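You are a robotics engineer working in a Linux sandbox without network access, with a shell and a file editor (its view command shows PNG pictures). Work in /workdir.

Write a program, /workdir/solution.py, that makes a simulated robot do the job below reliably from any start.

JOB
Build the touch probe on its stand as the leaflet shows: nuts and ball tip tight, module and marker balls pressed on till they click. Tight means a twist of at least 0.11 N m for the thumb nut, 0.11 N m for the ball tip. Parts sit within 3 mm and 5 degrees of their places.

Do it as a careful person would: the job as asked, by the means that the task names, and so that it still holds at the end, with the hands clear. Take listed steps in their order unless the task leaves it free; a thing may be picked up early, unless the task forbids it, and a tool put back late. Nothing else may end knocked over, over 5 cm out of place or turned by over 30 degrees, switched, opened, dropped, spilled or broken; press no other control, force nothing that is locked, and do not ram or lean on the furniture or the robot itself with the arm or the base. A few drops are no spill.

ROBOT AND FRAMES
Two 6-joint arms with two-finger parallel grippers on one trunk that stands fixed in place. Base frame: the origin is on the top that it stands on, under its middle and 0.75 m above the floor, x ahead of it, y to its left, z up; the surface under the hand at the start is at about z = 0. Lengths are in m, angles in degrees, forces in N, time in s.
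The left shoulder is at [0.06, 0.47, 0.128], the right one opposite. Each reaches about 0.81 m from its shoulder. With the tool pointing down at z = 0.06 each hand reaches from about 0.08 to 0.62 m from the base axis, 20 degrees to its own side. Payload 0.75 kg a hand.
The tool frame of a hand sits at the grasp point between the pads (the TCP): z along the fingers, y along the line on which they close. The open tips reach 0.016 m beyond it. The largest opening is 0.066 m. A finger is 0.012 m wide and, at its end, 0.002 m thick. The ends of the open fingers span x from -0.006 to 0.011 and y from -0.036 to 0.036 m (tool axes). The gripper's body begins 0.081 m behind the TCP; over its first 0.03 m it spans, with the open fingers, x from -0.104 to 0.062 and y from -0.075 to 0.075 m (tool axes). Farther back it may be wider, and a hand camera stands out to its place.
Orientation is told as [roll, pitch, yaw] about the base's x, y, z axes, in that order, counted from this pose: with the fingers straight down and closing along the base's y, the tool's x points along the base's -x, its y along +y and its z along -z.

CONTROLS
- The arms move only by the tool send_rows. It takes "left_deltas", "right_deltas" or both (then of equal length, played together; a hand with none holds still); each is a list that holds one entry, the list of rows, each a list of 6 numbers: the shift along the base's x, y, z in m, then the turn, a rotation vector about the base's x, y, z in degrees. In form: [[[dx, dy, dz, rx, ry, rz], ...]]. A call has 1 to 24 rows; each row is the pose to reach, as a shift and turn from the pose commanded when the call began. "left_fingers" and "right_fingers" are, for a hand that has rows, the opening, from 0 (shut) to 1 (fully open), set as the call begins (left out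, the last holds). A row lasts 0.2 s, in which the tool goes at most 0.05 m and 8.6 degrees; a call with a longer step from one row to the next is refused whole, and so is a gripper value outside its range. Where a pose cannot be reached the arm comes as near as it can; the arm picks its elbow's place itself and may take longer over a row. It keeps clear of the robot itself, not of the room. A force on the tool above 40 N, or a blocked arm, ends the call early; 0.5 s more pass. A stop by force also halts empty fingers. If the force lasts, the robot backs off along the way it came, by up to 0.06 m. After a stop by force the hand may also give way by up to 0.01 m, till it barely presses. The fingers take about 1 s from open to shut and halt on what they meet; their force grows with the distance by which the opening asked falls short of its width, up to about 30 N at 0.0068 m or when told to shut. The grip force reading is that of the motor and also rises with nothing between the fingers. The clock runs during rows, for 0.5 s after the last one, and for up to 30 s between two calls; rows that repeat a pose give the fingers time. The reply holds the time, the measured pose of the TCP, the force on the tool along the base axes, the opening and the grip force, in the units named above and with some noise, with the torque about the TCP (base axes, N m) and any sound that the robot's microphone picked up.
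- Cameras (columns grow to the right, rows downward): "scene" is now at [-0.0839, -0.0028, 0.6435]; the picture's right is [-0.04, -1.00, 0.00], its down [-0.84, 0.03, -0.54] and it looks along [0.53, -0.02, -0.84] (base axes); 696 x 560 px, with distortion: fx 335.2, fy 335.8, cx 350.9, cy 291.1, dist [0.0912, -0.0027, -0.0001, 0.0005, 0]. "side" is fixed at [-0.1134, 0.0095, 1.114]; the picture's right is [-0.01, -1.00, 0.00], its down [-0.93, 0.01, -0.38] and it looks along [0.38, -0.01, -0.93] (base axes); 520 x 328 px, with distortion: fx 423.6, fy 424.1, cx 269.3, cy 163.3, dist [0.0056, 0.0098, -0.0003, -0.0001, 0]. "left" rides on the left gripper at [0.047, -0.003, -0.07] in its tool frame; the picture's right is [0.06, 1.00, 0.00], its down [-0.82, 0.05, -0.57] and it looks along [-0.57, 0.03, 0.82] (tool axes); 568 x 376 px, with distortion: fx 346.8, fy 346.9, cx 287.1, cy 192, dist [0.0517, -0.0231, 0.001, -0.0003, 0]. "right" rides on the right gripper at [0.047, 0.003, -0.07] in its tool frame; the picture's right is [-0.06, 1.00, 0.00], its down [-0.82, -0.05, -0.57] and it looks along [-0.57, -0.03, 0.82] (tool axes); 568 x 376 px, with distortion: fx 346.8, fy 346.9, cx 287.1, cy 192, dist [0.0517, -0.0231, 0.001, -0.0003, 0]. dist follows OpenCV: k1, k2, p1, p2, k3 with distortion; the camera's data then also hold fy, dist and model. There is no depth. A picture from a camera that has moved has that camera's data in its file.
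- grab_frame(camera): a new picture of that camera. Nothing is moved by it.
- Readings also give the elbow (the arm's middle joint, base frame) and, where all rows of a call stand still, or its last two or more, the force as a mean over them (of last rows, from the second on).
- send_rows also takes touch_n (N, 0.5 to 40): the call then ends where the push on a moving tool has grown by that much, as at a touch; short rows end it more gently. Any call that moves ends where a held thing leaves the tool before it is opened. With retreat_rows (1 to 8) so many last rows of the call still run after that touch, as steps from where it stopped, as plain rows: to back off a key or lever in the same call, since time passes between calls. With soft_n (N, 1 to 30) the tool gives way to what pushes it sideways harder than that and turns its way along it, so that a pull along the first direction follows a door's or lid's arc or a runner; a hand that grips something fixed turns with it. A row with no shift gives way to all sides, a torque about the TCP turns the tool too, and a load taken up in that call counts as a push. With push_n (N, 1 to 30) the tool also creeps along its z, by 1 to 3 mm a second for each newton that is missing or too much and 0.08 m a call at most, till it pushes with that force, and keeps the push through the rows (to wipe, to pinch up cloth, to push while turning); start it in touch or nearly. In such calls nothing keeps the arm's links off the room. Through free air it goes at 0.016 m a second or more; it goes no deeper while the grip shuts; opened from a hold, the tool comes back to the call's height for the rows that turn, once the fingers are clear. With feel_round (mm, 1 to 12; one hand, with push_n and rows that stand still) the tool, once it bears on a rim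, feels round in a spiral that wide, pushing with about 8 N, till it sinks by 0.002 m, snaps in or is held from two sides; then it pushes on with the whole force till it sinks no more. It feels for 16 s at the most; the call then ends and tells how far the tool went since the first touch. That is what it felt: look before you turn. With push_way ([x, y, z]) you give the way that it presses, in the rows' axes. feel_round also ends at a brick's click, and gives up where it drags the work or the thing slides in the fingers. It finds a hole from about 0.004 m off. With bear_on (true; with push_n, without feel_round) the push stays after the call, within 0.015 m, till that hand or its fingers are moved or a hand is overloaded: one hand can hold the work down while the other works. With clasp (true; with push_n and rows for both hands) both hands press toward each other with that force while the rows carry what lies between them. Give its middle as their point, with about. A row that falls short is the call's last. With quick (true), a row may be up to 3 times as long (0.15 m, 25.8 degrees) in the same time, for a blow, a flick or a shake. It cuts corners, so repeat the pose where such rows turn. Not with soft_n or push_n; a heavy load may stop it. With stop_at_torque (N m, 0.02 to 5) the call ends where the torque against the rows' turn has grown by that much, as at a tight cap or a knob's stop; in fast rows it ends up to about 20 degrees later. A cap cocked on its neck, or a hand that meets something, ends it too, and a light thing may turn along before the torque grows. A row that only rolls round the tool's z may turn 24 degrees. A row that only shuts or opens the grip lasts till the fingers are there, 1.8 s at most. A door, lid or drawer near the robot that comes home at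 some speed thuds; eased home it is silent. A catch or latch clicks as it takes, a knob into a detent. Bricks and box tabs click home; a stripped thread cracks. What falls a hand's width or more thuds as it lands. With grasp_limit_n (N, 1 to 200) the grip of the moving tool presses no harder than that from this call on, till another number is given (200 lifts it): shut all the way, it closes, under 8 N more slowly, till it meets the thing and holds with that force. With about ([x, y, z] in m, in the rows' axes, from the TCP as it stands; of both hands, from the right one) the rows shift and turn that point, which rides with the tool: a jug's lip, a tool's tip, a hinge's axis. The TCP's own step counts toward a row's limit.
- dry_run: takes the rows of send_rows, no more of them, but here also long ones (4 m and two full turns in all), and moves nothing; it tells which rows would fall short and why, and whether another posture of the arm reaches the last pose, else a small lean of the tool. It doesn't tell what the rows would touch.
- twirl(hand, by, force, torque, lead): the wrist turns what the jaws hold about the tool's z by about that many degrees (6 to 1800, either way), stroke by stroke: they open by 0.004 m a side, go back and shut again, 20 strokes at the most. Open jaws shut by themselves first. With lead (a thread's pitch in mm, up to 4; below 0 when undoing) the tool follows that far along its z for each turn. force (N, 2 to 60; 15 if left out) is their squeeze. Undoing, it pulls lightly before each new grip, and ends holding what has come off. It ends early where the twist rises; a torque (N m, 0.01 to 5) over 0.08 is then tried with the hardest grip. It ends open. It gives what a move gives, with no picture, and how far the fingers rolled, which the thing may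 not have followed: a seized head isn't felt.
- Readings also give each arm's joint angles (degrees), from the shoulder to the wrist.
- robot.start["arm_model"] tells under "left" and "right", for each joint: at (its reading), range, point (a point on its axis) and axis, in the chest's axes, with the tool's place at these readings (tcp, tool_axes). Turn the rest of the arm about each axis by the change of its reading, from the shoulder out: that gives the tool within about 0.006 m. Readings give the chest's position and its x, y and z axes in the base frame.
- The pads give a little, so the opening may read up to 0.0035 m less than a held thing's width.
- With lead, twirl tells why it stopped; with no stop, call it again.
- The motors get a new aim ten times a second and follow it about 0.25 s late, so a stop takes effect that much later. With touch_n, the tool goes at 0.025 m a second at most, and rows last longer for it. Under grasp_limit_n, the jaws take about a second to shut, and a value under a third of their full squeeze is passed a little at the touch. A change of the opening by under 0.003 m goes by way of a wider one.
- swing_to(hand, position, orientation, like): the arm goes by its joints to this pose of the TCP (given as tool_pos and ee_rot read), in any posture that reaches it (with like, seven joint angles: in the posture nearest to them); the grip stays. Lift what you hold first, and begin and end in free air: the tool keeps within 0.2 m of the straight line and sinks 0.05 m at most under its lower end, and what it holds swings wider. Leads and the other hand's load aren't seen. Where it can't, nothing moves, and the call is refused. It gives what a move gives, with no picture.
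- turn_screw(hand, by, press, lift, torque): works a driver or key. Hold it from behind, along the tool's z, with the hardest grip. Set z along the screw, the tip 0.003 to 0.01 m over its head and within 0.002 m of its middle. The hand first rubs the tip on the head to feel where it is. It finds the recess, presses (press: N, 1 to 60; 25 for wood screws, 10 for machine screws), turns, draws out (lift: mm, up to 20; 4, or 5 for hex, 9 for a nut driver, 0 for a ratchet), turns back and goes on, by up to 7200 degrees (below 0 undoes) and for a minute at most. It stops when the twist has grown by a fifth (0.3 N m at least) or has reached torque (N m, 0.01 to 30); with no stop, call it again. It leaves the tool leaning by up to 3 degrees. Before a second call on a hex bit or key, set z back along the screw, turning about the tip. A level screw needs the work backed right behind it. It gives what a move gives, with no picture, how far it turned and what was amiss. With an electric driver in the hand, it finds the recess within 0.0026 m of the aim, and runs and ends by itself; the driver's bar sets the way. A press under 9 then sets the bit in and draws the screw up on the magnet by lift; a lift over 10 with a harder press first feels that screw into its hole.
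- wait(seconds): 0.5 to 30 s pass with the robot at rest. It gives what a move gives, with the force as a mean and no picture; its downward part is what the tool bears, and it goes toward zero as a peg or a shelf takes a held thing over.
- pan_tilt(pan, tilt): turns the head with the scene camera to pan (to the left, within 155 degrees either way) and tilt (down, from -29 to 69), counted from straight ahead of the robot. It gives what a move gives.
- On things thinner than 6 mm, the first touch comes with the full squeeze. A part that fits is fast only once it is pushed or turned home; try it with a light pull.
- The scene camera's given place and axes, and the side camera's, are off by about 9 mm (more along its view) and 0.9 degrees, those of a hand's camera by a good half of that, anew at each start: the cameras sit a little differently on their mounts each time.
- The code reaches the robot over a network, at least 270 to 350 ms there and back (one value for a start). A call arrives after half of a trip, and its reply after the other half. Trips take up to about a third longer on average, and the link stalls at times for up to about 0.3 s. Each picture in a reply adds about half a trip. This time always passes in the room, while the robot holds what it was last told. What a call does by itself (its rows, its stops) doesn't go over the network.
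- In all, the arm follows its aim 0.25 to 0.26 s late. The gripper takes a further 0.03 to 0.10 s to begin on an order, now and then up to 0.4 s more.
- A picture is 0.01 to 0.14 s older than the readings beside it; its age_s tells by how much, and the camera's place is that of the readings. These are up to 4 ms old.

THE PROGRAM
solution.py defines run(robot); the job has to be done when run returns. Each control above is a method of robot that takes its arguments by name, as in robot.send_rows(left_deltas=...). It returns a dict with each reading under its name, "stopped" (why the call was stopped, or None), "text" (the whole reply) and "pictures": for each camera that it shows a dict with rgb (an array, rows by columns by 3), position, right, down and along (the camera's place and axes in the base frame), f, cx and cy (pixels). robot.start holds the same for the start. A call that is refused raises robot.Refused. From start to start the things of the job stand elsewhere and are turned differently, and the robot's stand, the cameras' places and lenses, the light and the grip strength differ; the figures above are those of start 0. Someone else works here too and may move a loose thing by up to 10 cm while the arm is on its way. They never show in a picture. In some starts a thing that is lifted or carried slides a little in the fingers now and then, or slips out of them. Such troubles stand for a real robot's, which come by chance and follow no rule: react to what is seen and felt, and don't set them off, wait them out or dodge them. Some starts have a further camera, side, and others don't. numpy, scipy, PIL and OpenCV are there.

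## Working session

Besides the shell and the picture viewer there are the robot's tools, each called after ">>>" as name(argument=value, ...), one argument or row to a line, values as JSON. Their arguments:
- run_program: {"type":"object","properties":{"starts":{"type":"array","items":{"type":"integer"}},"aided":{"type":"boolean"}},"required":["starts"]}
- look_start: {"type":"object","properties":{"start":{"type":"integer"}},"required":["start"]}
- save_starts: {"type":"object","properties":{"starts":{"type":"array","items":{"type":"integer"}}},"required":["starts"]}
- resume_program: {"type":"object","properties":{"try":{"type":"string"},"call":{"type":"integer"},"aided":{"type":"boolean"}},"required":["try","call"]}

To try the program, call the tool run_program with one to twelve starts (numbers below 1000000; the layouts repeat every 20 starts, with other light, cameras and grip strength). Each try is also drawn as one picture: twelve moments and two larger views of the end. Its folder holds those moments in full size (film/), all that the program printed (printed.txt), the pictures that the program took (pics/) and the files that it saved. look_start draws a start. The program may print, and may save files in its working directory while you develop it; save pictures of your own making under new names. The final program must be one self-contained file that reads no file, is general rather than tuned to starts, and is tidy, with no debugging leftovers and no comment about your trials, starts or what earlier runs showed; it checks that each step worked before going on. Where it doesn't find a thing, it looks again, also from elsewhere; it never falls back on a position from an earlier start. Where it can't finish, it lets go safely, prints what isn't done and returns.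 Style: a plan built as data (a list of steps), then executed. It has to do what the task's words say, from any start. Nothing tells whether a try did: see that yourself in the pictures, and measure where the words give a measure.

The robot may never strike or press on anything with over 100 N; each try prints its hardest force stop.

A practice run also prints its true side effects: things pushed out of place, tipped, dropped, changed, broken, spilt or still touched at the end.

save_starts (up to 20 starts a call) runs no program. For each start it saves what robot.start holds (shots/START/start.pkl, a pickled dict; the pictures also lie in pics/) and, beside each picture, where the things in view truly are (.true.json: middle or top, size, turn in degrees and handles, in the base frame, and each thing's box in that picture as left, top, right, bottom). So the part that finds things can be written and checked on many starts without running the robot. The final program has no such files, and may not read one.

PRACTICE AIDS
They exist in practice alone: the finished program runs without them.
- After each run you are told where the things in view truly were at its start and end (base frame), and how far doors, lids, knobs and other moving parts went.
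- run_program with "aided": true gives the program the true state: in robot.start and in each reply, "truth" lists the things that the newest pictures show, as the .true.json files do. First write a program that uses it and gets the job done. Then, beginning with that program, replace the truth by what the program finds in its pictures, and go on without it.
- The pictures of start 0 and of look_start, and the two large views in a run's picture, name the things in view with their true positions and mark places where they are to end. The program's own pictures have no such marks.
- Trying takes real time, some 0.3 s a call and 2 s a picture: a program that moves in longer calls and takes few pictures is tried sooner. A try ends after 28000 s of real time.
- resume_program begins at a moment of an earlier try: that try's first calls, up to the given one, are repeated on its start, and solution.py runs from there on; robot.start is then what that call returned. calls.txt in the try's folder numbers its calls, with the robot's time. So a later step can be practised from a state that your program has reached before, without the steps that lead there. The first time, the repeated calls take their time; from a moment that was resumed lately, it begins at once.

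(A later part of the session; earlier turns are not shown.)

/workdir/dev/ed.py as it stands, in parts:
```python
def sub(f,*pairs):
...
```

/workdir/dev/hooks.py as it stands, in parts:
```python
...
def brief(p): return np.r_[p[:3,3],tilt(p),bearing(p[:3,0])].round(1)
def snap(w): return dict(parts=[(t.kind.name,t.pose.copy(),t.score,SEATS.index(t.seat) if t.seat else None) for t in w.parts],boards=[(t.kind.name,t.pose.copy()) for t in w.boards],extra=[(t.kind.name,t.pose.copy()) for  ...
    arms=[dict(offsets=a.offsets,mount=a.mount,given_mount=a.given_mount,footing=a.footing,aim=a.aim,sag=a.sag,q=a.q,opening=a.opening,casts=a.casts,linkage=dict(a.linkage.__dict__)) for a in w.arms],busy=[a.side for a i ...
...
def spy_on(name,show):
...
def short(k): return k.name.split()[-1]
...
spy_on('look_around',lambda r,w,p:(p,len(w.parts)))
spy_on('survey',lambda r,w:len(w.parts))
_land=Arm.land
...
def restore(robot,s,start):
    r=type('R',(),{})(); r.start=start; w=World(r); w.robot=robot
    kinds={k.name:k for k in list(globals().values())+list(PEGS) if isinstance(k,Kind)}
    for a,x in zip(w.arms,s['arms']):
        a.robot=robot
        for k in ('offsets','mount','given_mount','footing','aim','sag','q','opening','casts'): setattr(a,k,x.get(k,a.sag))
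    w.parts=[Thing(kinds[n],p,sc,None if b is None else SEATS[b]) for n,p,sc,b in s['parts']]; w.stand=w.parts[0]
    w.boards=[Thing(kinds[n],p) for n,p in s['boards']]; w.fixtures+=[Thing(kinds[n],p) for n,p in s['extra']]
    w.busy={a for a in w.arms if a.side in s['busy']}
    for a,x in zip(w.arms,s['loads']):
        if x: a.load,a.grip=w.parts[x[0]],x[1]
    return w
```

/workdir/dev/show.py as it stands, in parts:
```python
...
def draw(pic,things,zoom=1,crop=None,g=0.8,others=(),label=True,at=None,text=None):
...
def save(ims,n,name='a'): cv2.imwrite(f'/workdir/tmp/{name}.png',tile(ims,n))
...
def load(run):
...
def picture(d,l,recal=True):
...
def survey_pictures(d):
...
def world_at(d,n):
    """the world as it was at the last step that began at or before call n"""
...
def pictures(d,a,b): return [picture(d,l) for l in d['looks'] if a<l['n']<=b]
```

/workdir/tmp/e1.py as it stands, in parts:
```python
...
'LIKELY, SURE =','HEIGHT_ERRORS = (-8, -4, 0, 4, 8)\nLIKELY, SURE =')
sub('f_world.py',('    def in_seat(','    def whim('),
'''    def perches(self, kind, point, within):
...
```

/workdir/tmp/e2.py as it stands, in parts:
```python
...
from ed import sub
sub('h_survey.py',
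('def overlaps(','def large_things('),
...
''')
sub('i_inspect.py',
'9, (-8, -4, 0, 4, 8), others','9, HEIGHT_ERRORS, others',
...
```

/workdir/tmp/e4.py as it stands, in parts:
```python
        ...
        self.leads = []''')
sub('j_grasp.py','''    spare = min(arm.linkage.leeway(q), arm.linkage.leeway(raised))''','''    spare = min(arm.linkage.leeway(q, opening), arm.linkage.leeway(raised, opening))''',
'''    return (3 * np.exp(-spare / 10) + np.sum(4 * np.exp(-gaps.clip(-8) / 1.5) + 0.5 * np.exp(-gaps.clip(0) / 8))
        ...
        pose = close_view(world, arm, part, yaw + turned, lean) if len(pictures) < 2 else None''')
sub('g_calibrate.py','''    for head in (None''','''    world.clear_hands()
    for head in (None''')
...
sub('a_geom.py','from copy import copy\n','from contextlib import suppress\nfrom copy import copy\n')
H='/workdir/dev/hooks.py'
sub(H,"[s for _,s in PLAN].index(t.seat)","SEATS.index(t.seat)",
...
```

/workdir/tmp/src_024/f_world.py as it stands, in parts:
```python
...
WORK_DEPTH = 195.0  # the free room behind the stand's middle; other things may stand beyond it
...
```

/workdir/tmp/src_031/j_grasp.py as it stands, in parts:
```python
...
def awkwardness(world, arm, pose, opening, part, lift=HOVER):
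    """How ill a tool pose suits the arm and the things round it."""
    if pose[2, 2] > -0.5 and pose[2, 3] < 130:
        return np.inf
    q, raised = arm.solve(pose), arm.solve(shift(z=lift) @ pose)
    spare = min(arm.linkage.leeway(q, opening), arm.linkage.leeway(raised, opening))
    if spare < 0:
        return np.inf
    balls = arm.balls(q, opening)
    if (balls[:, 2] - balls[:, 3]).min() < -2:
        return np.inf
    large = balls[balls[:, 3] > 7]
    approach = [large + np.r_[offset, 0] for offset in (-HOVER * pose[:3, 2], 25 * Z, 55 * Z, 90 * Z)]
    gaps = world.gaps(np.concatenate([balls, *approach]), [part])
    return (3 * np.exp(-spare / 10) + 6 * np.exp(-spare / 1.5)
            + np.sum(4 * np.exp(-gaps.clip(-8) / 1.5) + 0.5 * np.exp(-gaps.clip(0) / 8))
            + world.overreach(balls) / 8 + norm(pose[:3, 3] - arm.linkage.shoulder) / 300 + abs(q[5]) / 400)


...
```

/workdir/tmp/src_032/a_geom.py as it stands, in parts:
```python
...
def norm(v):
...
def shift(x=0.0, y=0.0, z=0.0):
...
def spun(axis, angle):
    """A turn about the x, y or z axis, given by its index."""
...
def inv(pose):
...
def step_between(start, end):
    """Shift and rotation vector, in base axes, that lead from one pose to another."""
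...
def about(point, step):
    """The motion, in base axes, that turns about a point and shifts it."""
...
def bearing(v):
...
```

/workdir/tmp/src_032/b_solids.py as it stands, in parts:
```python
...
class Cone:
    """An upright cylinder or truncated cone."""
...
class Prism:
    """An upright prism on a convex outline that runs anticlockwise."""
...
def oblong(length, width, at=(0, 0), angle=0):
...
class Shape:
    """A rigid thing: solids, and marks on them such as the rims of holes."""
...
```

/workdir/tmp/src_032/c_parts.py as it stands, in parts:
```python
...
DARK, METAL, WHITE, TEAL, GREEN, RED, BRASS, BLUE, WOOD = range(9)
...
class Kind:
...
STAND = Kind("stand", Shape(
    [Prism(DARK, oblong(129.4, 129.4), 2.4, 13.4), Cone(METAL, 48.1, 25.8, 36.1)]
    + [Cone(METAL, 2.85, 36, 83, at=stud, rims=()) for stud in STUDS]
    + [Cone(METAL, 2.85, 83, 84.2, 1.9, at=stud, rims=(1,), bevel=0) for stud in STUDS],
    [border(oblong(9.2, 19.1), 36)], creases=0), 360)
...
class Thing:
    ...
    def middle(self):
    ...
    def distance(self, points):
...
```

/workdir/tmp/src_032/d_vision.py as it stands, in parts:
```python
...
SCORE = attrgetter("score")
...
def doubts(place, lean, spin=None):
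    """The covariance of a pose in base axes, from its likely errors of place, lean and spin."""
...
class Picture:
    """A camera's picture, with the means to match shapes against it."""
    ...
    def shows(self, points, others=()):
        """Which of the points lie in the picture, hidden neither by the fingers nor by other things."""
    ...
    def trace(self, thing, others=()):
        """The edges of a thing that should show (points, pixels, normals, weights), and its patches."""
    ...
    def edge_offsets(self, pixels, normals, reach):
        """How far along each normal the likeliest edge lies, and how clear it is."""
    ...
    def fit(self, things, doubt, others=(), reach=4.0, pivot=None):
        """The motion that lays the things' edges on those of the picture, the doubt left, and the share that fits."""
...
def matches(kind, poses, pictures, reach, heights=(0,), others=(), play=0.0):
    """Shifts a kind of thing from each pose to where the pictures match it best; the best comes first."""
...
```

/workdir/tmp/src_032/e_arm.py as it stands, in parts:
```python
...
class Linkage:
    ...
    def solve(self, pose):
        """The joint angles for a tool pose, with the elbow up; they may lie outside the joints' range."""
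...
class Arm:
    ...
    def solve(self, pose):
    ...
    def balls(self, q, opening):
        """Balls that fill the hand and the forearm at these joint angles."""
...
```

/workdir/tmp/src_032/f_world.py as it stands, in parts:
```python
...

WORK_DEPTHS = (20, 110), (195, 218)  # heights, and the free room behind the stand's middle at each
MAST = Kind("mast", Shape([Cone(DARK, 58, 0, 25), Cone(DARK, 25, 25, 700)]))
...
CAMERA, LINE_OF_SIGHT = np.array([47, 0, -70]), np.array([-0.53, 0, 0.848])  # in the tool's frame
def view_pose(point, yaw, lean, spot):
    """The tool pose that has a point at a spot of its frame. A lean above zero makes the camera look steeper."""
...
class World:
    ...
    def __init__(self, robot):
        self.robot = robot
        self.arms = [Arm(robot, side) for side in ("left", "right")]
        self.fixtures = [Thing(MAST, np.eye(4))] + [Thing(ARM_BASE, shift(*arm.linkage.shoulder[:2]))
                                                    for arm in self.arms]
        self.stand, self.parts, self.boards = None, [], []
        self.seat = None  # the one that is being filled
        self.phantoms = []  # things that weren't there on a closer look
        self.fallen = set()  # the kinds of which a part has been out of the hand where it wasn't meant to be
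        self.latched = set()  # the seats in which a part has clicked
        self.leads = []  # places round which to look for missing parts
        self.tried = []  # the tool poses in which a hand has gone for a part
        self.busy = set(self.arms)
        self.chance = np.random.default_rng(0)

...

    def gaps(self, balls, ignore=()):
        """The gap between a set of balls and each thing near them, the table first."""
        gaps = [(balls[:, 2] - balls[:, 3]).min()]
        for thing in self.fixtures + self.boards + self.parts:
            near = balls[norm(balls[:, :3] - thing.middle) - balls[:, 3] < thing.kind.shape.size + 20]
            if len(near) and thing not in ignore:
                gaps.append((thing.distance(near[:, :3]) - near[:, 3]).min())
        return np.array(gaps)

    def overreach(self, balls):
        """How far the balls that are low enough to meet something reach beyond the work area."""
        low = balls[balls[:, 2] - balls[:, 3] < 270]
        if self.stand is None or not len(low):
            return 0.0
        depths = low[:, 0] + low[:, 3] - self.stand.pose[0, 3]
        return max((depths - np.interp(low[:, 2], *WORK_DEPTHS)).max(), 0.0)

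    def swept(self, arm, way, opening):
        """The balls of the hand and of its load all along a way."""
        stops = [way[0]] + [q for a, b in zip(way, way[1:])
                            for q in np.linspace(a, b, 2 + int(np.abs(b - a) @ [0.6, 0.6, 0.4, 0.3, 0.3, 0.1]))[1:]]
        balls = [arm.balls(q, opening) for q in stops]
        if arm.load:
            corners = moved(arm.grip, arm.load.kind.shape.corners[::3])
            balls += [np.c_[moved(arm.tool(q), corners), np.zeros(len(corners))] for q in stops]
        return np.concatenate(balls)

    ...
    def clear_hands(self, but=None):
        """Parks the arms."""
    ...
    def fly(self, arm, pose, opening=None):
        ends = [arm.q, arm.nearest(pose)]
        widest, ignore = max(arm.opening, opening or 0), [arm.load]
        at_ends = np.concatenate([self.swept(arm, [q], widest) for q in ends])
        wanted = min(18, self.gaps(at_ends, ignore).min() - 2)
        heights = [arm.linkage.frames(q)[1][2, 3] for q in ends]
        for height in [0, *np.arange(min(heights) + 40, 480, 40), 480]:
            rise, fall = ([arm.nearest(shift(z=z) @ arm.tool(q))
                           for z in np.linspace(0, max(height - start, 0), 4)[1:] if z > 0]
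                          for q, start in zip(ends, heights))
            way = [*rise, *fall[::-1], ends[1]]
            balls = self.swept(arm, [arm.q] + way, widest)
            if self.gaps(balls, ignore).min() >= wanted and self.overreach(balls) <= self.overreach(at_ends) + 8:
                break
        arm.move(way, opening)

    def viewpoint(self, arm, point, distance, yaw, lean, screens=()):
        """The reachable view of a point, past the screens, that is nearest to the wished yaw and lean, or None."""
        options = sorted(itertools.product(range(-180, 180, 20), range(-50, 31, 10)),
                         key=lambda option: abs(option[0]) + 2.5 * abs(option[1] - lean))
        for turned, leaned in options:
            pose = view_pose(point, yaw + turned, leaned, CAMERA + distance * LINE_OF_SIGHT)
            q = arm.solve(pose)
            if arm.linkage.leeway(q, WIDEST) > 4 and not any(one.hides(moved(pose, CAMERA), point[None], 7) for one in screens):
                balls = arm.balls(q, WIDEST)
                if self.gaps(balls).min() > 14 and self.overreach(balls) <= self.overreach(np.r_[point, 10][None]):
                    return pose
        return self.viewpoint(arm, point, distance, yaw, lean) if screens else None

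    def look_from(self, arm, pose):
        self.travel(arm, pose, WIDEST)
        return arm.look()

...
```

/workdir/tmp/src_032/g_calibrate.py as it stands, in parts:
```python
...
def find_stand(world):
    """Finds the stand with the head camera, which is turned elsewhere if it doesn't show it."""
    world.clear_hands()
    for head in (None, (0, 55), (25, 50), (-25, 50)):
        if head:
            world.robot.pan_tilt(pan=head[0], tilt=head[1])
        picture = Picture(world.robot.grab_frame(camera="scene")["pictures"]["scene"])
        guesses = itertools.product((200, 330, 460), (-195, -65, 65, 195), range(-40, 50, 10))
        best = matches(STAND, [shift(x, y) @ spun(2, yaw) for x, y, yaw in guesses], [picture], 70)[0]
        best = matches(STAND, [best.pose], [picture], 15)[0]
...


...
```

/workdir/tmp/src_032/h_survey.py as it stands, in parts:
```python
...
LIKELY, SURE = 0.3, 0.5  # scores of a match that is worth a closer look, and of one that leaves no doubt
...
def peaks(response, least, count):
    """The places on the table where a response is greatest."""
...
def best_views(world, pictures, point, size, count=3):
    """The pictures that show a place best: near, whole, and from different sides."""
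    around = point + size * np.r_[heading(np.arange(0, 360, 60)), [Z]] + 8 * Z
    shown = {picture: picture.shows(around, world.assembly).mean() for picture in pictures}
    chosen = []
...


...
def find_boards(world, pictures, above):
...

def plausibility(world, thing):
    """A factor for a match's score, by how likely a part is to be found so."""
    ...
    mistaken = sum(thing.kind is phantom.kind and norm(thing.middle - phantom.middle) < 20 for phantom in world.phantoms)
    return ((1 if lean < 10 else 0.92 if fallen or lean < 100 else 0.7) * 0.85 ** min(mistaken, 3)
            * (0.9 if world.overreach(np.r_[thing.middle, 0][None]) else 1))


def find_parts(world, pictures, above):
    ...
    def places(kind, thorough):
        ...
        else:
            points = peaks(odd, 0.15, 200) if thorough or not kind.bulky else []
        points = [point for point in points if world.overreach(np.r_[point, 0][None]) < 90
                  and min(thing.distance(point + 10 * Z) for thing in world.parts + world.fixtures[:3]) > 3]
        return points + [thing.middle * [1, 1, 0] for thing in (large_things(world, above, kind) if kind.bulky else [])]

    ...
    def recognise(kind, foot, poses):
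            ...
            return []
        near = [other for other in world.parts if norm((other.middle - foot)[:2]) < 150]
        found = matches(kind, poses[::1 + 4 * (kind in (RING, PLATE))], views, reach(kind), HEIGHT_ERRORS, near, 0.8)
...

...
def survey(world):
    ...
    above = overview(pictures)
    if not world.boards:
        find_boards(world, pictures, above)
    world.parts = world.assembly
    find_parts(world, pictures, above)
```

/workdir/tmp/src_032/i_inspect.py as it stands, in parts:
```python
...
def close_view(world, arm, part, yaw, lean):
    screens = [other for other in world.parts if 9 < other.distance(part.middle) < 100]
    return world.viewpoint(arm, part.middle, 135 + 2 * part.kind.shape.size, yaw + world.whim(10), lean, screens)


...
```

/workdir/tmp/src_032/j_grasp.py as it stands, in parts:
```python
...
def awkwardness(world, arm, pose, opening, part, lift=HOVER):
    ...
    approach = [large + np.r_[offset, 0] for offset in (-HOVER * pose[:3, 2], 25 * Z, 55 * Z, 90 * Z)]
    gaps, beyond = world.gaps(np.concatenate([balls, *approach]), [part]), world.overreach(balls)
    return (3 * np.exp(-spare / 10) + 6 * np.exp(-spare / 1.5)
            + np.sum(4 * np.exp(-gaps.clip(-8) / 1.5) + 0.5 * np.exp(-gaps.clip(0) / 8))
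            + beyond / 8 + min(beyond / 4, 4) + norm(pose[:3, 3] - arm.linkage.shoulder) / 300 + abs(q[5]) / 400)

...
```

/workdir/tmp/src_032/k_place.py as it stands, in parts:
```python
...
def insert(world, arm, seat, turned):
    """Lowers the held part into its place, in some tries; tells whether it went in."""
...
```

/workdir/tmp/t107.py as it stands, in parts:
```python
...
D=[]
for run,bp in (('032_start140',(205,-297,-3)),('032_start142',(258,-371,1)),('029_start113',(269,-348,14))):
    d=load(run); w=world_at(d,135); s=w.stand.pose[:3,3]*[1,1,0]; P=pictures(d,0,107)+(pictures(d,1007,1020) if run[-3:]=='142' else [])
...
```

View /workdir/tmp/a.png

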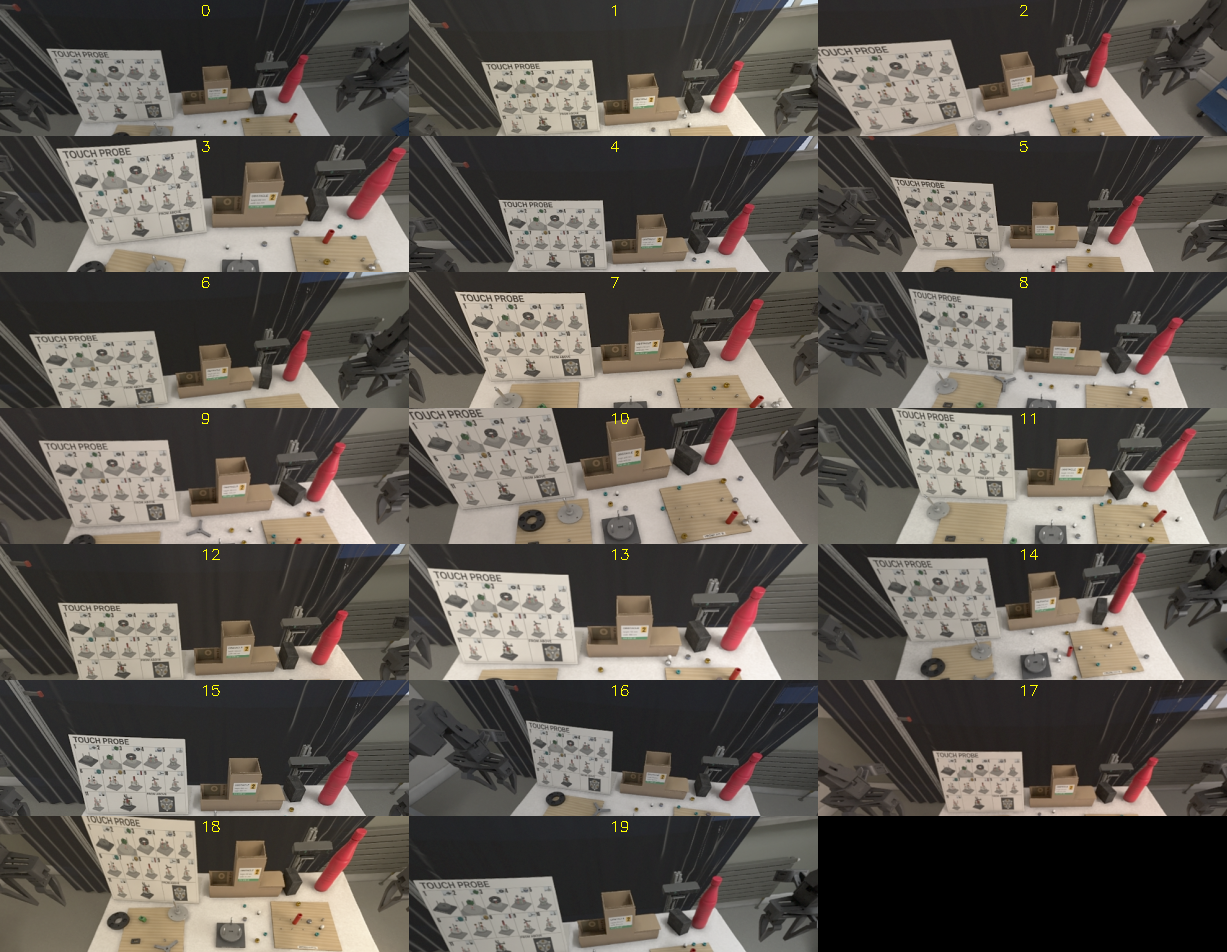

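```bash
cd /workdir && cat >> dev/show.py <<'E'
def head_picture(run):
    f=sorted(glob.glob(f'/workdir/runs/{run}/pics/*scene.png'))[1]
    return Picture(dict(json.load(open(f[:-3]+'json')),rgb=cv2.imread(f)[:,:,::-1]))
E
cat > tmp/t108.py <<'E'
import sys; sys.path.insert(0,'dev')
from show import *
BOX=Kind('box',Shape([Prism(WOOD,oblong(102,354,(51,0)),0,65),Prism(WOOD,oblong(102,121,(51,-3)),65,200)],creases=1))
def leaf(v): return Shape([Prism(WHITE,oblong(v[0],v[1],(v[0]/2,0)),-3,0)],creases=0)
def bottle(v): return Shape([Cone(RED,v[0],0,v[1],rims=(0,)),Cone(RED,v[0],v[1],v[2],v[3],rims=()),Cone(RED,v[3],v[2],v[4],rims=(1,))],creases=0)
D=[]
for run in ('032_start140','032_start142','032_start151'):
    d=load(run); w=world_at(d,150); s=w.stand.pose[:3,3]*[1,1,0]; P=pictures(d,0,145 if '151' in run else 107); h=head_picture(run)
    T=[w.stand]+w.boards+[Thing(BOX,shift(*s)@shift(239,-70)@spun(2,1.4))]
    g=matches(STAND,[w.stand.pose],[h],40)[0]; h.pose=shift(*(w.stand.pose-g.pose)[:3,3])@h.pose
    for r in (10,5): m,_,sh=h.fit(T,doubts(15,1.5),reach=r); h.pose=inv(m)@h.pose
    print(sh); D.append((s,P,h,T)); del d
out=[[] for _ in D]; ims=[]
for name,f,v,pose in (('leaf',leaf,[297,420,68],(208,370,0)),('bottle',bottle,[32,160,230,17,280],(301,-465,0))):
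    x=np.r_[v,np.ravel([pose for _ in D])].astype(float); n=len(v)
    def things(x):
        k=Kind(name,f(x[:n])); return [Thing(k,shift(*s)@shift(*x[n+3*i:n+3*i+2])@spun(2,x[n+3*i+2])@spun(1,-x[2]*(name=='leaf'))) for i,(s,*_) in enumerate(D)]
    V=[sorted(P,key=lambda p:-p.trace(t).weights.sum())[:4]+[h]*3 for t,(_,P,h,_) in zip(things(x),D)]
    def merit(x,span):
        m=0
        for t,P in zip(things(x),V):
            for p in P:
                tr=p.trace(t)
                if len(tr.pixels)>12: o,c=p.edge_offsets(tr.pixels,tr.normals,span); m+=(tr.weights*c*np.exp(-(o/span*2)**2)).sum()/(tr.weights.sum()+3)
        return m/21
    for span,step in ((16,6),(10,3),(5,1.5),(3,.7)):
        best=merit(x,span)
        for _ in range(4):
            for i in range(len(x)):
                for sg in (1,-1):
                    y=x.copy(); y[i]+=sg*step*(.3 if (i>=n and (i-n)%3==2) or (name,i)==('leaf',2) else 1); m=merit(y,span)
                    if m>best: best,x=m,y; break
    print(name,round(best,2),x[:n],x[n:].reshape(-1,3),flush=True)
    for o,t in zip(out,things(x)): o.append(t)
    if name=='leaf': ims+=[cv2.resize(draw(P[0],[t],g=.6,label=False),(696,460)) for t,P in list(zip(things(x),V))[:2]]
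save(ims+[draw(h,T+o,g=.7,label=False)[:460] for (_,_,h,T),o in zip(D,out)][1:],2)
E
timeout 560 python tmp/t108.py
```

```text
0.7859186831275684
0.7619523246366919
0.7475208296943642
leaf 0.75 [303.7  420.    61.49] [[209.5  370.8    0.  ]
 [209.5  370.     0.45]
 [209.5  370.8    0.45]]
bottle 0.61 [ 33.5 146.5 218.9  16.2 262.1] [[ 299.5  -465.7     2.49]
 [ 303.2  -462.8     1.32]
 [ 304.8  -462.8     1.77]]
```

View /workdir/tmp/a.png

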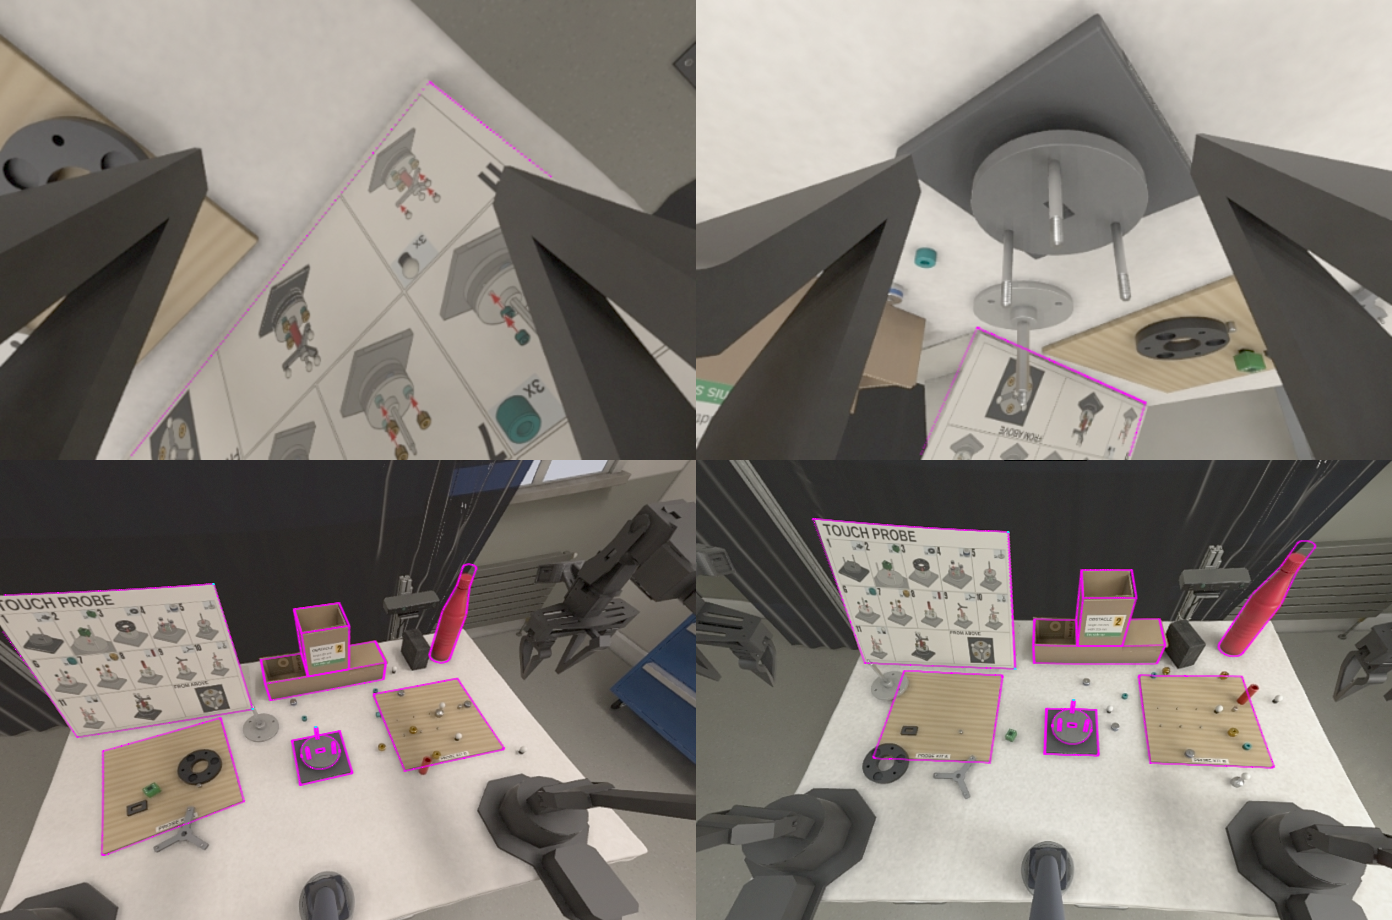

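```bash
cd /workdir && cat > tmp/e3.py <<'E'
import sys; sys.path.insert(0,'dev')
from ed import sub
sub('c_parts.py',
'''KIT = {''','''LEAFLET = Kind("leaflet", Shape([Prism(WHITE, oblong(3, 420), 0, 304)], creases=0), rests=(28.5,))
CARTON = Kind("carton", Shape([Prism(WOOD, oblong(102, 354), 0, 65), Prism(WOOD, oblong(102, 121, (0, -3)), 65, 200)]))
BLOCK = Kind("block", Shape([Prism(DARK, oblong(102, 49.3), 0, 75)], creases=0.2))
BOTTLE = Kind("bottle", Shape([Cone(RED, 33, 0, 146, rims=(0,)), Cone(RED, 33, 146, 219, 16, rims=()),
                               Cone(RED, 16, 219, 254, rims=(1,))], creases=0))
OBSTACLES = {LEAFLET: range(-6, 7, 3), CARTON: range(-6, 7, 3), BOTTLE: [0], BLOCK: range(-90, 90, 10)}  # with their yaws
KIT = {''')
sub('f_world.py',
('WORK_DEPTHS =','MAST ='),'''WORK_DEPTH, TABLE_DEPTH = 215, 350  # the room behind the stand's middle, before and between the obstacles
BERTH = 7  # kept round an obstacle, for its flaps and the doubt about its place
''',
'self.stand, self.parts, self.boards = None, [], []','self.stand, self.parts, self.boards, self.obstacles = None, [], [], []',
('    def gaps(','    def swept('),
'''    def gaps(self, balls, ignore=()):
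        """The gap between a set of balls and each thing, the table first."""
        gaps = [(balls[:, 2] - balls[:, 3]).min()]
        for thing in self.fixtures + self.obstacles + self.boards + self.parts:
            near = balls[norm(balls[:, :3] - thing.middle) - balls[:, 3] < thing.kind.shape.size + 25]
            gap = (thing.distance(near[:, :3]) - near[:, 3]).min() if len(near) and thing not in ignore else np.inf
            gaps.append(gap - BERTH * (thing in self.obstacles))
        return np.array(gaps)

    def overreach(self, balls):
        """How far the balls that are low enough to meet something reach beyond the room that is known."""
        low = balls[balls[:, 2] - balls[:, 3] < 270]
        if self.stand is None or not len(low):
            return 0.0
        known = TABLE_DEPTH if len(self.obstacles) == len(OBSTACLES) else WORK_DEPTH
        return max((low[:, 0] + low[:, 3]).max() - self.stand.pose[0, 3] - known, 0.0)

''',
'wanted = min(18, self.gaps(at_ends, ignore).min() - 2)','wanted = np.minimum(self.gaps(at_ends, ignore) - 2, 18)',
'''            if self.gaps(balls, ignore).min() >= wanted and self.overreach''','''            if all(self.gaps(balls, ignore) >= wanted) and self.overreach''',
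('        options = sorted(itertools.product(range(-180','            q = arm.solve(pose)'),
'''        options = sorted(itertools.product(range(-180, 180, 20), range(-50, 31, 10), (0, 30, 60)),
                         key=lambda option: abs(option[0]) + 2.5 * abs(option[1] - lean) + 2.5 * option[2])
        for turned, leaned, farther in options:
            pose = view_pose(point, yaw + turned, leaned, CAMERA + (distance + farther) * LINE_OF_SIGHT)
''')
sub('j_grasp.py','+ beyond / 8 + min(beyond / 4, 4) + norm(','+ world.overreach(balls) / 8 + norm(',
'gaps, beyond = world.gaps(np.concatenate([balls, *approach]), [part]), world.overreach(balls)','gaps = world.gaps(np.concatenate([balls, *approach]), [part])')
sub('h_survey.py',
'picture.shows(around, world.assembly)','picture.shows(around, world.assembly + world.obstacles)',
'def plausibility(','''def find_obstacles(world, pictures):
    """Finds what stands behind the work area with the head camera, then more exactly in the hands' pictures."""
    def refined(guess):
        views = sorted(pictures, key=lambda picture: -picture.trace(guess, world.obstacles).weights.sum())[:4]
        turns = [about(guess.middle, np.r_[0, 0, 0, yaw * Z]) @ guess.pose for yaw in (-10, -5, -2, 0, 2, 5, 10)]
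        return matches(guess.kind, turns, views + [head], 25, others=world.obstacles, play=1.5)[0]

    world.clear_hands()
    head, stand = world.look_with_head(), world.stand
    head.pose = shift(*(stand.middle - matches(STAND, [stand.pose], [head], 45)[0].middle)) @ head.pose
    world.obstacles = []
    for kind, yaws in OBSTACLES.items():
        poses = [shift(stand.middle[0] + WORK_DEPTH + 60, y) @ spun(2, yaw) @ spun(1, kind.rests[0])
                 for y in range(-550, 551, 100) for yaw in yaws]
        best = max(map(refined, matches(kind, poses, [head], 90, others=world.obstacles, play=2)[:6]), key=SCORE)
        if best.score > LIKELY:
            world.obstacles.append(refined(best))


def plausibility(''',
'''    if not world.boards:
        find_boards(world, pictures, above)
''','''    find_obstacles(world, pictures)
    if not world.boards:
        find_boards(world, pictures, above)
''',
'''    return ((1 if lean < 10 else 0.92 if fallen or lean < 100 else 0.7) * 0.85 ** min(mistaken, 3)
            * (0.9 if world.overreach(np.r_[thing.middle, 0][None]) else 1))
''','''    remote = (thing.middle - world.stand.middle)[0] > WORK_DEPTH
    return (1 if lean < 10 else 0.92 if fallen or lean < 100 else 0.7) * 0.85 ** min(mistaken, 3) * 0.9 ** remote
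''',
'''        points = [point for point in points if world.overreach(np.r_[point, 0][None]) < 90
''','''        points = [point for point in points if (point - world.stand.middle)[0] < TABLE_DEPTH
''','peaks(odd, 0.15, 200)','peaks(odd, 0.15, 300)',
'near = [other for other in world.parts if norm((other.middle - foot)[:2]) < 150]','near = [other for other in world.parts + world.obstacles if other.distance(foot) < 100]')
sub('f_world.py','''    def look_from(''','''    def look_with_head(self):
        return Picture(self.robot.grab_frame(camera="scene")["pictures"]["scene"])

    def look_from(''')
sub('g_calibrate.py','Picture(world.robot.grab_frame(camera="scene")["pictures"]["scene"])','world.look_with_head()')
sub('i_inspect.py','screens = [other for other in world.parts if','screens = [other for other in world.parts + world.obstacles if')
sub('dev/hooks.py',"extra=[(t.kind.name","obstacles=[(t.kind.name,t.pose.copy()) for t in w.obstacles],extra=[(t.kind.name",
"spy_on('survey',","spy_on('find_obstacles',lambda r,w,P:[(short(t.kind),round(float(t.score),2),brief(inv(shift(*w.stand.pose[:3,3]))@t.pose)[[0,1,4]]) for t in w.obstacles])\nspy_on('survey',",
"    w.busy={a for a in w.arms if a.side in s['busy']}","    w.obstacles=[Thing(kinds[n],p) for n,p in s.get('obstacles',[])]\n    w.busy={a for a in w.arms if a.side in s['busy']}")
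sub('dev/show.py',"    return w\ndef pictures","    w.obstacles=[Thing(K[k],p) for k,p in s.get('obstacles',[])]\n    return w\ndef pictures")
E
python tmp/e3.py && python dev/check.py && cat > dev/t_obst.py <<'E'
import sys; sys.path.insert(0,'/workdir/dev')
from show import *
ims=[]
for run in sys.argv[2:]:
    d=load(run); w=world_at(d,145); P=survey_pictures(d); h=head_picture(run); w.busy=set(); w.look_with_head=lambda:h; t=time.time()
    find_obstacles(w,P); print(run[-3:],f'{time.time()-t:.0f}s',' '.join(f"{o.kind.name} {o.score:.2f} {(o.pose-w.stand.pose)[:2,3].round()} {bearing(o.pose[:3,0]):.0f}" for o in w.obstacles),flush=True)
    pickle.dump([(o.kind.name,o.pose) for o in w.obstacles],open(f'/workdir/tmp/obst_{run}.pkl','wb'))
    b=w.obstacles[-1]; p=max(P,key=lambda p:p.trace(b,w.obstacles).weights.sum()); ims.append(draw(p,w.obstacles[::-1],crop=230,others=w.obstacles,text=run[-3:],g=.6))
save(ims,5,sys.argv[1])
E
(python dev/t_obst.py b 032_start140 029_start101 032_start142 029_start103 031_start124 029_start105 030_start126 032_start147 029_start108 030_start129 > tmp/o0.txt 2>&1 &); python dev/t_obst.py a 031_start130 032_start151 027_start92 029_start113 031_start134 029_start115 032_start156 031_start137 024_start58 032_start159; sleep 20; cat tmp/o0.txt; python -c "
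import cv2,numpy as np
cv2.imwrite('tmp/a.png',np.vstack([cv2.imread('tmp/b.png'),cv2.imread('tmp/a.png')]))"
```

```text
undefined set()
130 9s leaflet 0.36 [199. 366.] 0 carton 0.48 [291. -68.] 1 bottle 0.65 [ 305. -462.] -2 block 0.59 [ 288. -336.] 30
151 8s carton 0.44 [293. -69.] 2 bottle 0.48 [ 302. -464.] -0 block 0.61 [ 277. -308.] 18
t92 7s carton 0.44 [289. -73.] 0 bottle 0.65 [ 297. -467.] 2 block 0.46 [ 300. -318.] -2
113 9s leaflet 0.41 [200. 355.] 2 carton 0.44 [291. -72.] 1 bottle 0.69 [ 301. -467.] -10 block 0.82 [ 319. -335.] 15
134 8s leaflet 0.28 [198. 358.] -1 carton 0.42 [294. -69.] 2 bottle 0.62 [ 304. -461.] 2 block 0.79 [ 263. -361.] -17
115 7s carton 0.44 [290. -68.] 2 bottle 0.65 [ 301. -462.] -12 block 0.42 [ 344. -322.] 6
156 7s carton 0.44 [291. -70.] 1 bottle 0.39 [ 301. -465.] 12 block 0.56 [ 336. -334.] 6
137 7s leaflet 0.32 [216. 345.] 7 carton 0.42 [292. -70.] 1 bottle 0.65 [ 303. -467.] 0 block 0.44 [ 318. -328.] 20
t58 7s carton 0.40 [292. -70.] 2 bottle 0.48 [ 304. -465.] -20
159 9s leaflet 0.42 [215. 368.] 0 carton 0.44 [290. -71.] 1 bottle 0.77 [ 297. -465.] -7 block 0.76 [ 298. -363.] 18
140 10s leaflet 0.34 [216. 365.] -0 carton 0.40 [290. -69.] 2 bottle 0.82 [ 299. -465.] 3 block 0.86 [ 254. -305.] -5
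101 8s leaflet 0.34 [207. 331.] 5 carton 0.42 [291. -69.] 1 bottle 0.55 [ 304. -463.] 5 block 0.36 [ 338. -342.] 4
142 8s carton 0.45 [290. -70.] 1 bottle 0.61 [ 303. -463.] -8 block 0.59 [ 307. -368.] 2
103 8s leaflet 0.30 [151. 340.] 6 carton 0.42 [289. -69.] 1 bottle 0.65 [ 307. -463.] -12
124 7s leaflet 0.39 [206. 346.] 0 carton 0.47 [291. -72.] 1 bottle 0.66 [ 299. -464.] -2
105 9s leaflet 0.53 [207. 371.] -1 carton 0.43 [289. -71.] 1 bottle 0.50 [ 299. -467.] -12 block 0.76 [ 321. -335.] -20
126 8s leaflet 0.37 [205. 368.] -3 carton 0.41 [291. -70.] 2 bottle 0.66 [ 300. -462.] 5 block 0.80 [ 289. -327.] -20
147 7s carton 0.43 [292. -70.] 1 bottle 0.68 [ 301. -464.] -7 block 0.44 [ 295. -316.] 7
108 7s carton 0.50 [291. -69.] 2 bottle 0.51 [ 304. -466.] -15 block 0.78 [ 324. -344.] 20
129 7s carton 0.45 [292. -71.] 1 bottle 0.62 [ 302. -464.] 8 block 0.45 [ 308. -355.] 28
```

View /workdir/tmp/a.png

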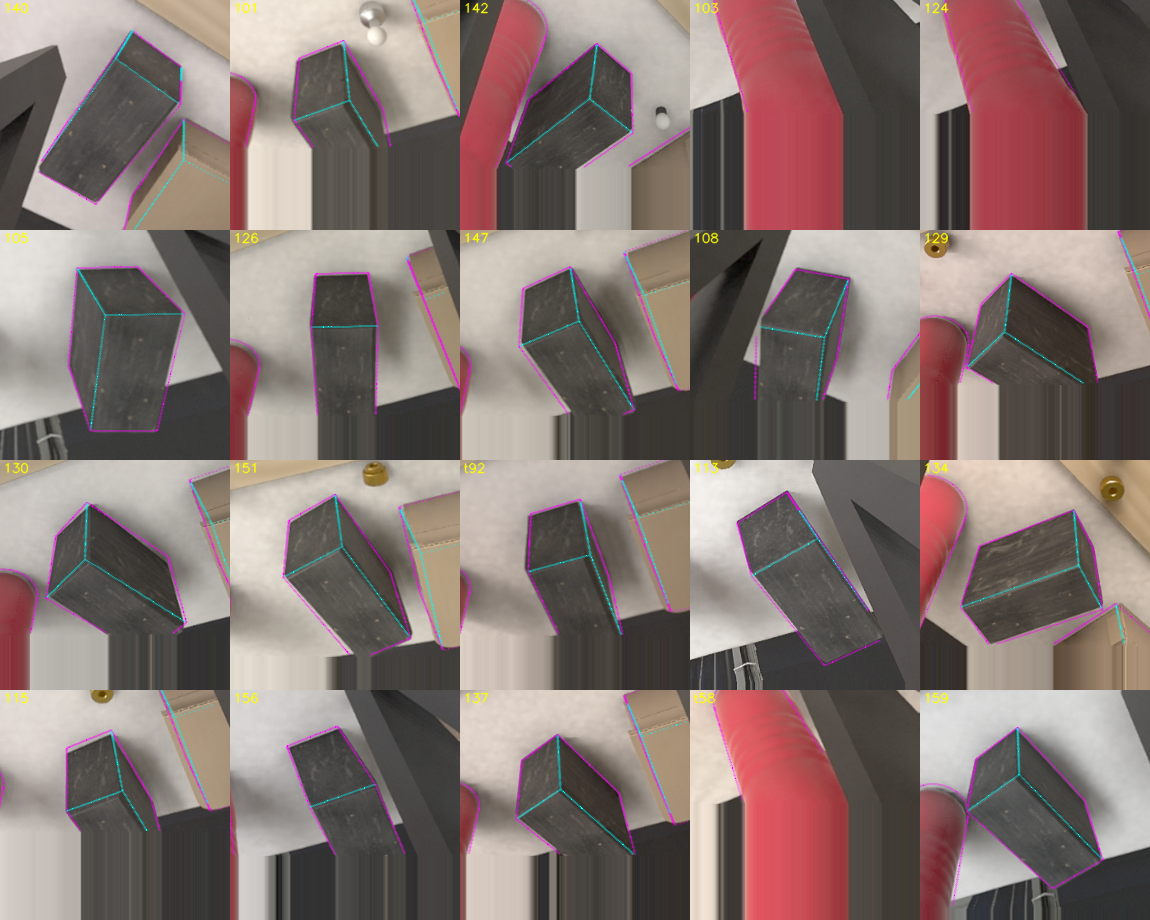

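```bash
cd /workdir && cat > tmp/e4.py <<'E'
import sys; sys.path.insert(0,'dev')
from ed import sub
sub('h_survey.py',('def find_obstacles(','def plausibility('),
'''def look_over(world):
    """A picture from the head camera, whose pose is put right by the stand and the boards."""
    world.clear_hands()
    head, stand = world.look_with_head(), world.stand
    head.pose = shift(*(stand.middle - matches(STAND, [stand.pose], [head], 45)[0].middle)) @ head.pose
    for reach in (10, 5):
        head.pose = inv(head.fit([stand, *world.boards], doubts(10, 1), reach=reach)[0]) @ head.pose
    return head


def find_obstacles(world, pictures):
    """Finds what stands behind the work area with the head camera, then more exactly in the hands' pictures."""
    def placed(kind, x, y):
        return [shift(x, y) @ spun(2, yaw) @ spun(1, kind.rests[0]) for yaw in OBSTACLES[kind]]

    def refined(guess):
        views = [head] if guess.kind is LEAFLET else best_views(world, pictures, guess.pose[:3, 3] - 40 * X, 25, 4)
        guess = matches(guess.kind, placed(guess.kind, *guess.pose[:2, 3]), views or [head], 30, others=known, play=2)[0]
        doubt = doubts([5, 5, 0.1], 0.01, 4)
        for view in 2 * views:
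            motion, doubt, _ = view.fit([guess], doubt + doubts([1, 1, 0], 0, 0.5), known, reach=8)
            guess.pose = motion @ guess.pose
        return matches(guess.kind, [guess.pose], views + [head], 0, others=known, play=2)[0]

    head, known = look_over(world), world.obstacles
    known.clear()
    for kind in OBSTACLES:
        guesses = [matches(kind, placed(kind, world.stand.middle[0] + depth, y), [head], 50, others=known, play=2)[0]
                   for depth in (WORK_DEPTH + 10, WORK_DEPTH + 100) for y in range(-540, 541, 90)]
        best = max(map(refined, sorted(guesses, key=SCORE)[-10:]), key=SCORE)
        known += [best] * bool(best.score > LIKELY)


''',
'''    find_obstacles(world, pictures)
    if not world.boards:
        find_boards(world, pictures, above)
''','''    if not world.boards:
        find_boards(world, pictures, above)
    find_obstacles(world, pictures)
''')
sub('c_parts.py','oblong(3, 420), 0, 304)], creases=0)','oblong(2, 420), 0, 304)], creases=0)','65, 200)]))','65, 200)],\n                              creases=0))')
E
python tmp/e4.py; cat > dev/obst.sh <<'E'
(python dev/t_obst.py b 032_start140 029_start101 032_start142 029_start103 031_start124 029_start105 030_start126 032_start147 029_start108 030_start129 > tmp/o0.txt 2>&1 &); python dev/t_obst.py a 031_start130 032_start151 027_start92 029_start113 031_start134 029_start115 032_start156 031_start137 024_start58 032_start159; sleep 20; cat tmp/o0.txt; python -c "
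import cv2,numpy as np
cv2.imwrite('tmp/a.png',np.vstack([cv2.imread('tmp/b.png'),cv2.imread('tmp/a.png')]))"
E
sh dev/obst.sh
```

```text
130 11s leaflet 0.82 [208. 371.] 0 carton 0.51 [290. -67.] 2 bottle 0.82 [ 303. -463.] -0 block 0.81 [ 292. -336.] 26
151 10s leaflet 0.77 [208. 370.] 0 carton 0.47 [291. -68.] 2 bottle 0.82 [ 308. -465.] -0 block 0.79 [ 278. -306.] 20
t92 10s leaflet 0.83 [216. 364.] -1 carton 0.51 [291. -73.] 1 bottle 0.82 [ 294. -467.] 0 block 0.77 [ 300. -320.] -2
113 13s leaflet 0.78 [197. 351.] 0 carton 0.53 [290. -72.] 1 bottle 0.85 [ 298. -466.] -0 block 0.82 [ 317. -334.] 15
134 11s leaflet 0.81 [202. 360.] -3 carton 0.48 [291. -68.] 2 bottle 0.80 [ 306. -464.] -0 block 0.80 [ 262. -361.] -16
115 10s leaflet 0.70 [208. 371.] 0 carton 0.56 [291. -69.] 2 bottle 0.83 [ 305. -464.] -0 block 0.74 [ 348. -321.] 8
156 10s leaflet 0.87 [200. 366.] 1 carton 0.59 [292. -65.] 2 bottle 0.83 [ 305. -463.] -0 block 0.77 [ 338. -334.] 5
137 10s leaflet 0.82 [198. 345.] 1 carton 0.46 [291. -70.] 1 bottle 0.80 [ 298. -466.] -0 block 0.72 [ 317. -328.] 19
t58 10s leaflet 0.79 [187. 367.] -1 carton 0.54 [292. -69.] 2 bottle 0.61 [ 305. -464.] -0 block 0.70 [ 304. -299.] 11
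159 12s leaflet 0.75 [219. 369.] 2 carton 0.49 [291. -70.] 1 bottle 0.78 [ 295. -468.] -0 block 0.77 [ 298. -363.] 19
140 13s leaflet 0.80 [210. 370.] -0 carton 0.48 [290. -69.] 1 bottle 0.83 [ 302. -466.] -0 block 0.86 [ 254. -306.] -4
101 9s leaflet 0.72 [199. 343.] -0 carton 0.49 [292. -68.] 2 bottle 0.79 [ 304. -460.] -0 block 0.73 [ 339. -344.] 4
142 11s leaflet 0.72 [227. 373.] -1 carton 0.52 [292. -69.] 2 bottle 0.78 [ 303. -463.] -0 block 0.73 [ 308. -369.] 2
103 10s leaflet 0.82 [171. 337.] 11 carton 0.49 [291. -67.] 1 bottle 0.83 [ 303. -463.] -0 block 0.73 [ 320. -304.] -3
124 11s leaflet 0.79 [209. 342.] -1 carton 0.52 [294.  47.] -1 bottle 0.82 [ 298. -466.] 0 block 0.74 [ 341. -333.] 10
105 11s leaflet 0.83 [207. 368.] -0 carton 0.55 [291. -69.] 1 bottle 0.63 [ 298. -466.] -0 block 0.77 [ 322. -335.] -20
126 12s leaflet 0.76 [210. 370.] -0 carton 0.49 [291. -69.] 2 bottle 0.82 [ 301. -463.] -0 block 0.81 [ 290. -327.] -19
147 11s leaflet 0.84 [208. 353.] 1 carton 0.52 [292. -70.] 2 bottle 0.85 [ 307. -464.] -0 block 0.76 [ 296. -313.] 7
108 10s leaflet 0.86 [209. 368.] 0 carton 0.58 [291. -67.] 1 bottle 0.83 [ 304. -465.] -0 block 0.78 [ 321. -343.] 20
129 10s leaflet 0.82 [209. 368.] -0 carton 0.52 [291. -70.] 1 bottle 0.79 [ 302. -464.] -0 block 0.76 [ 310. -355.] 28
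```

```bash
cd /workdir && cat > tmp/t109.py <<'E'
import sys; sys.path.insert(0,'/workdir/dev')
from show import *
ims=[]
for run in sys.argv[1:]:
    d=load(run); w=world_at(d,145); P=survey_pictures(d); h=head_picture(run); p0=h.pose; w.busy=set(); w.look_with_head=lambda:h
    find_obstacles(w,P); print(step_between(p0,h.pose))
    ims.append(draw(h,w.obstacles+w.boards+[w.stand],g=.7,label=False)[:376])
    L=w.obstacles[0]; p=best_views(w,P,L.pose[:3,3]-40*X,25,4); print(len(p))
    ims.append(cv2.resize(draw(p[0],w.obstacles,g=.7,label=False),(696,376)))
save(ims,2)
E
python tmp/t109.py 029_start103 031_start124
```

```text
[-3.87  2.73 -2.55  1.17 -1.08 -0.38]
4
[ 2.82 -1.14  0.19  0.94 -0.18 -0.46]
4
```

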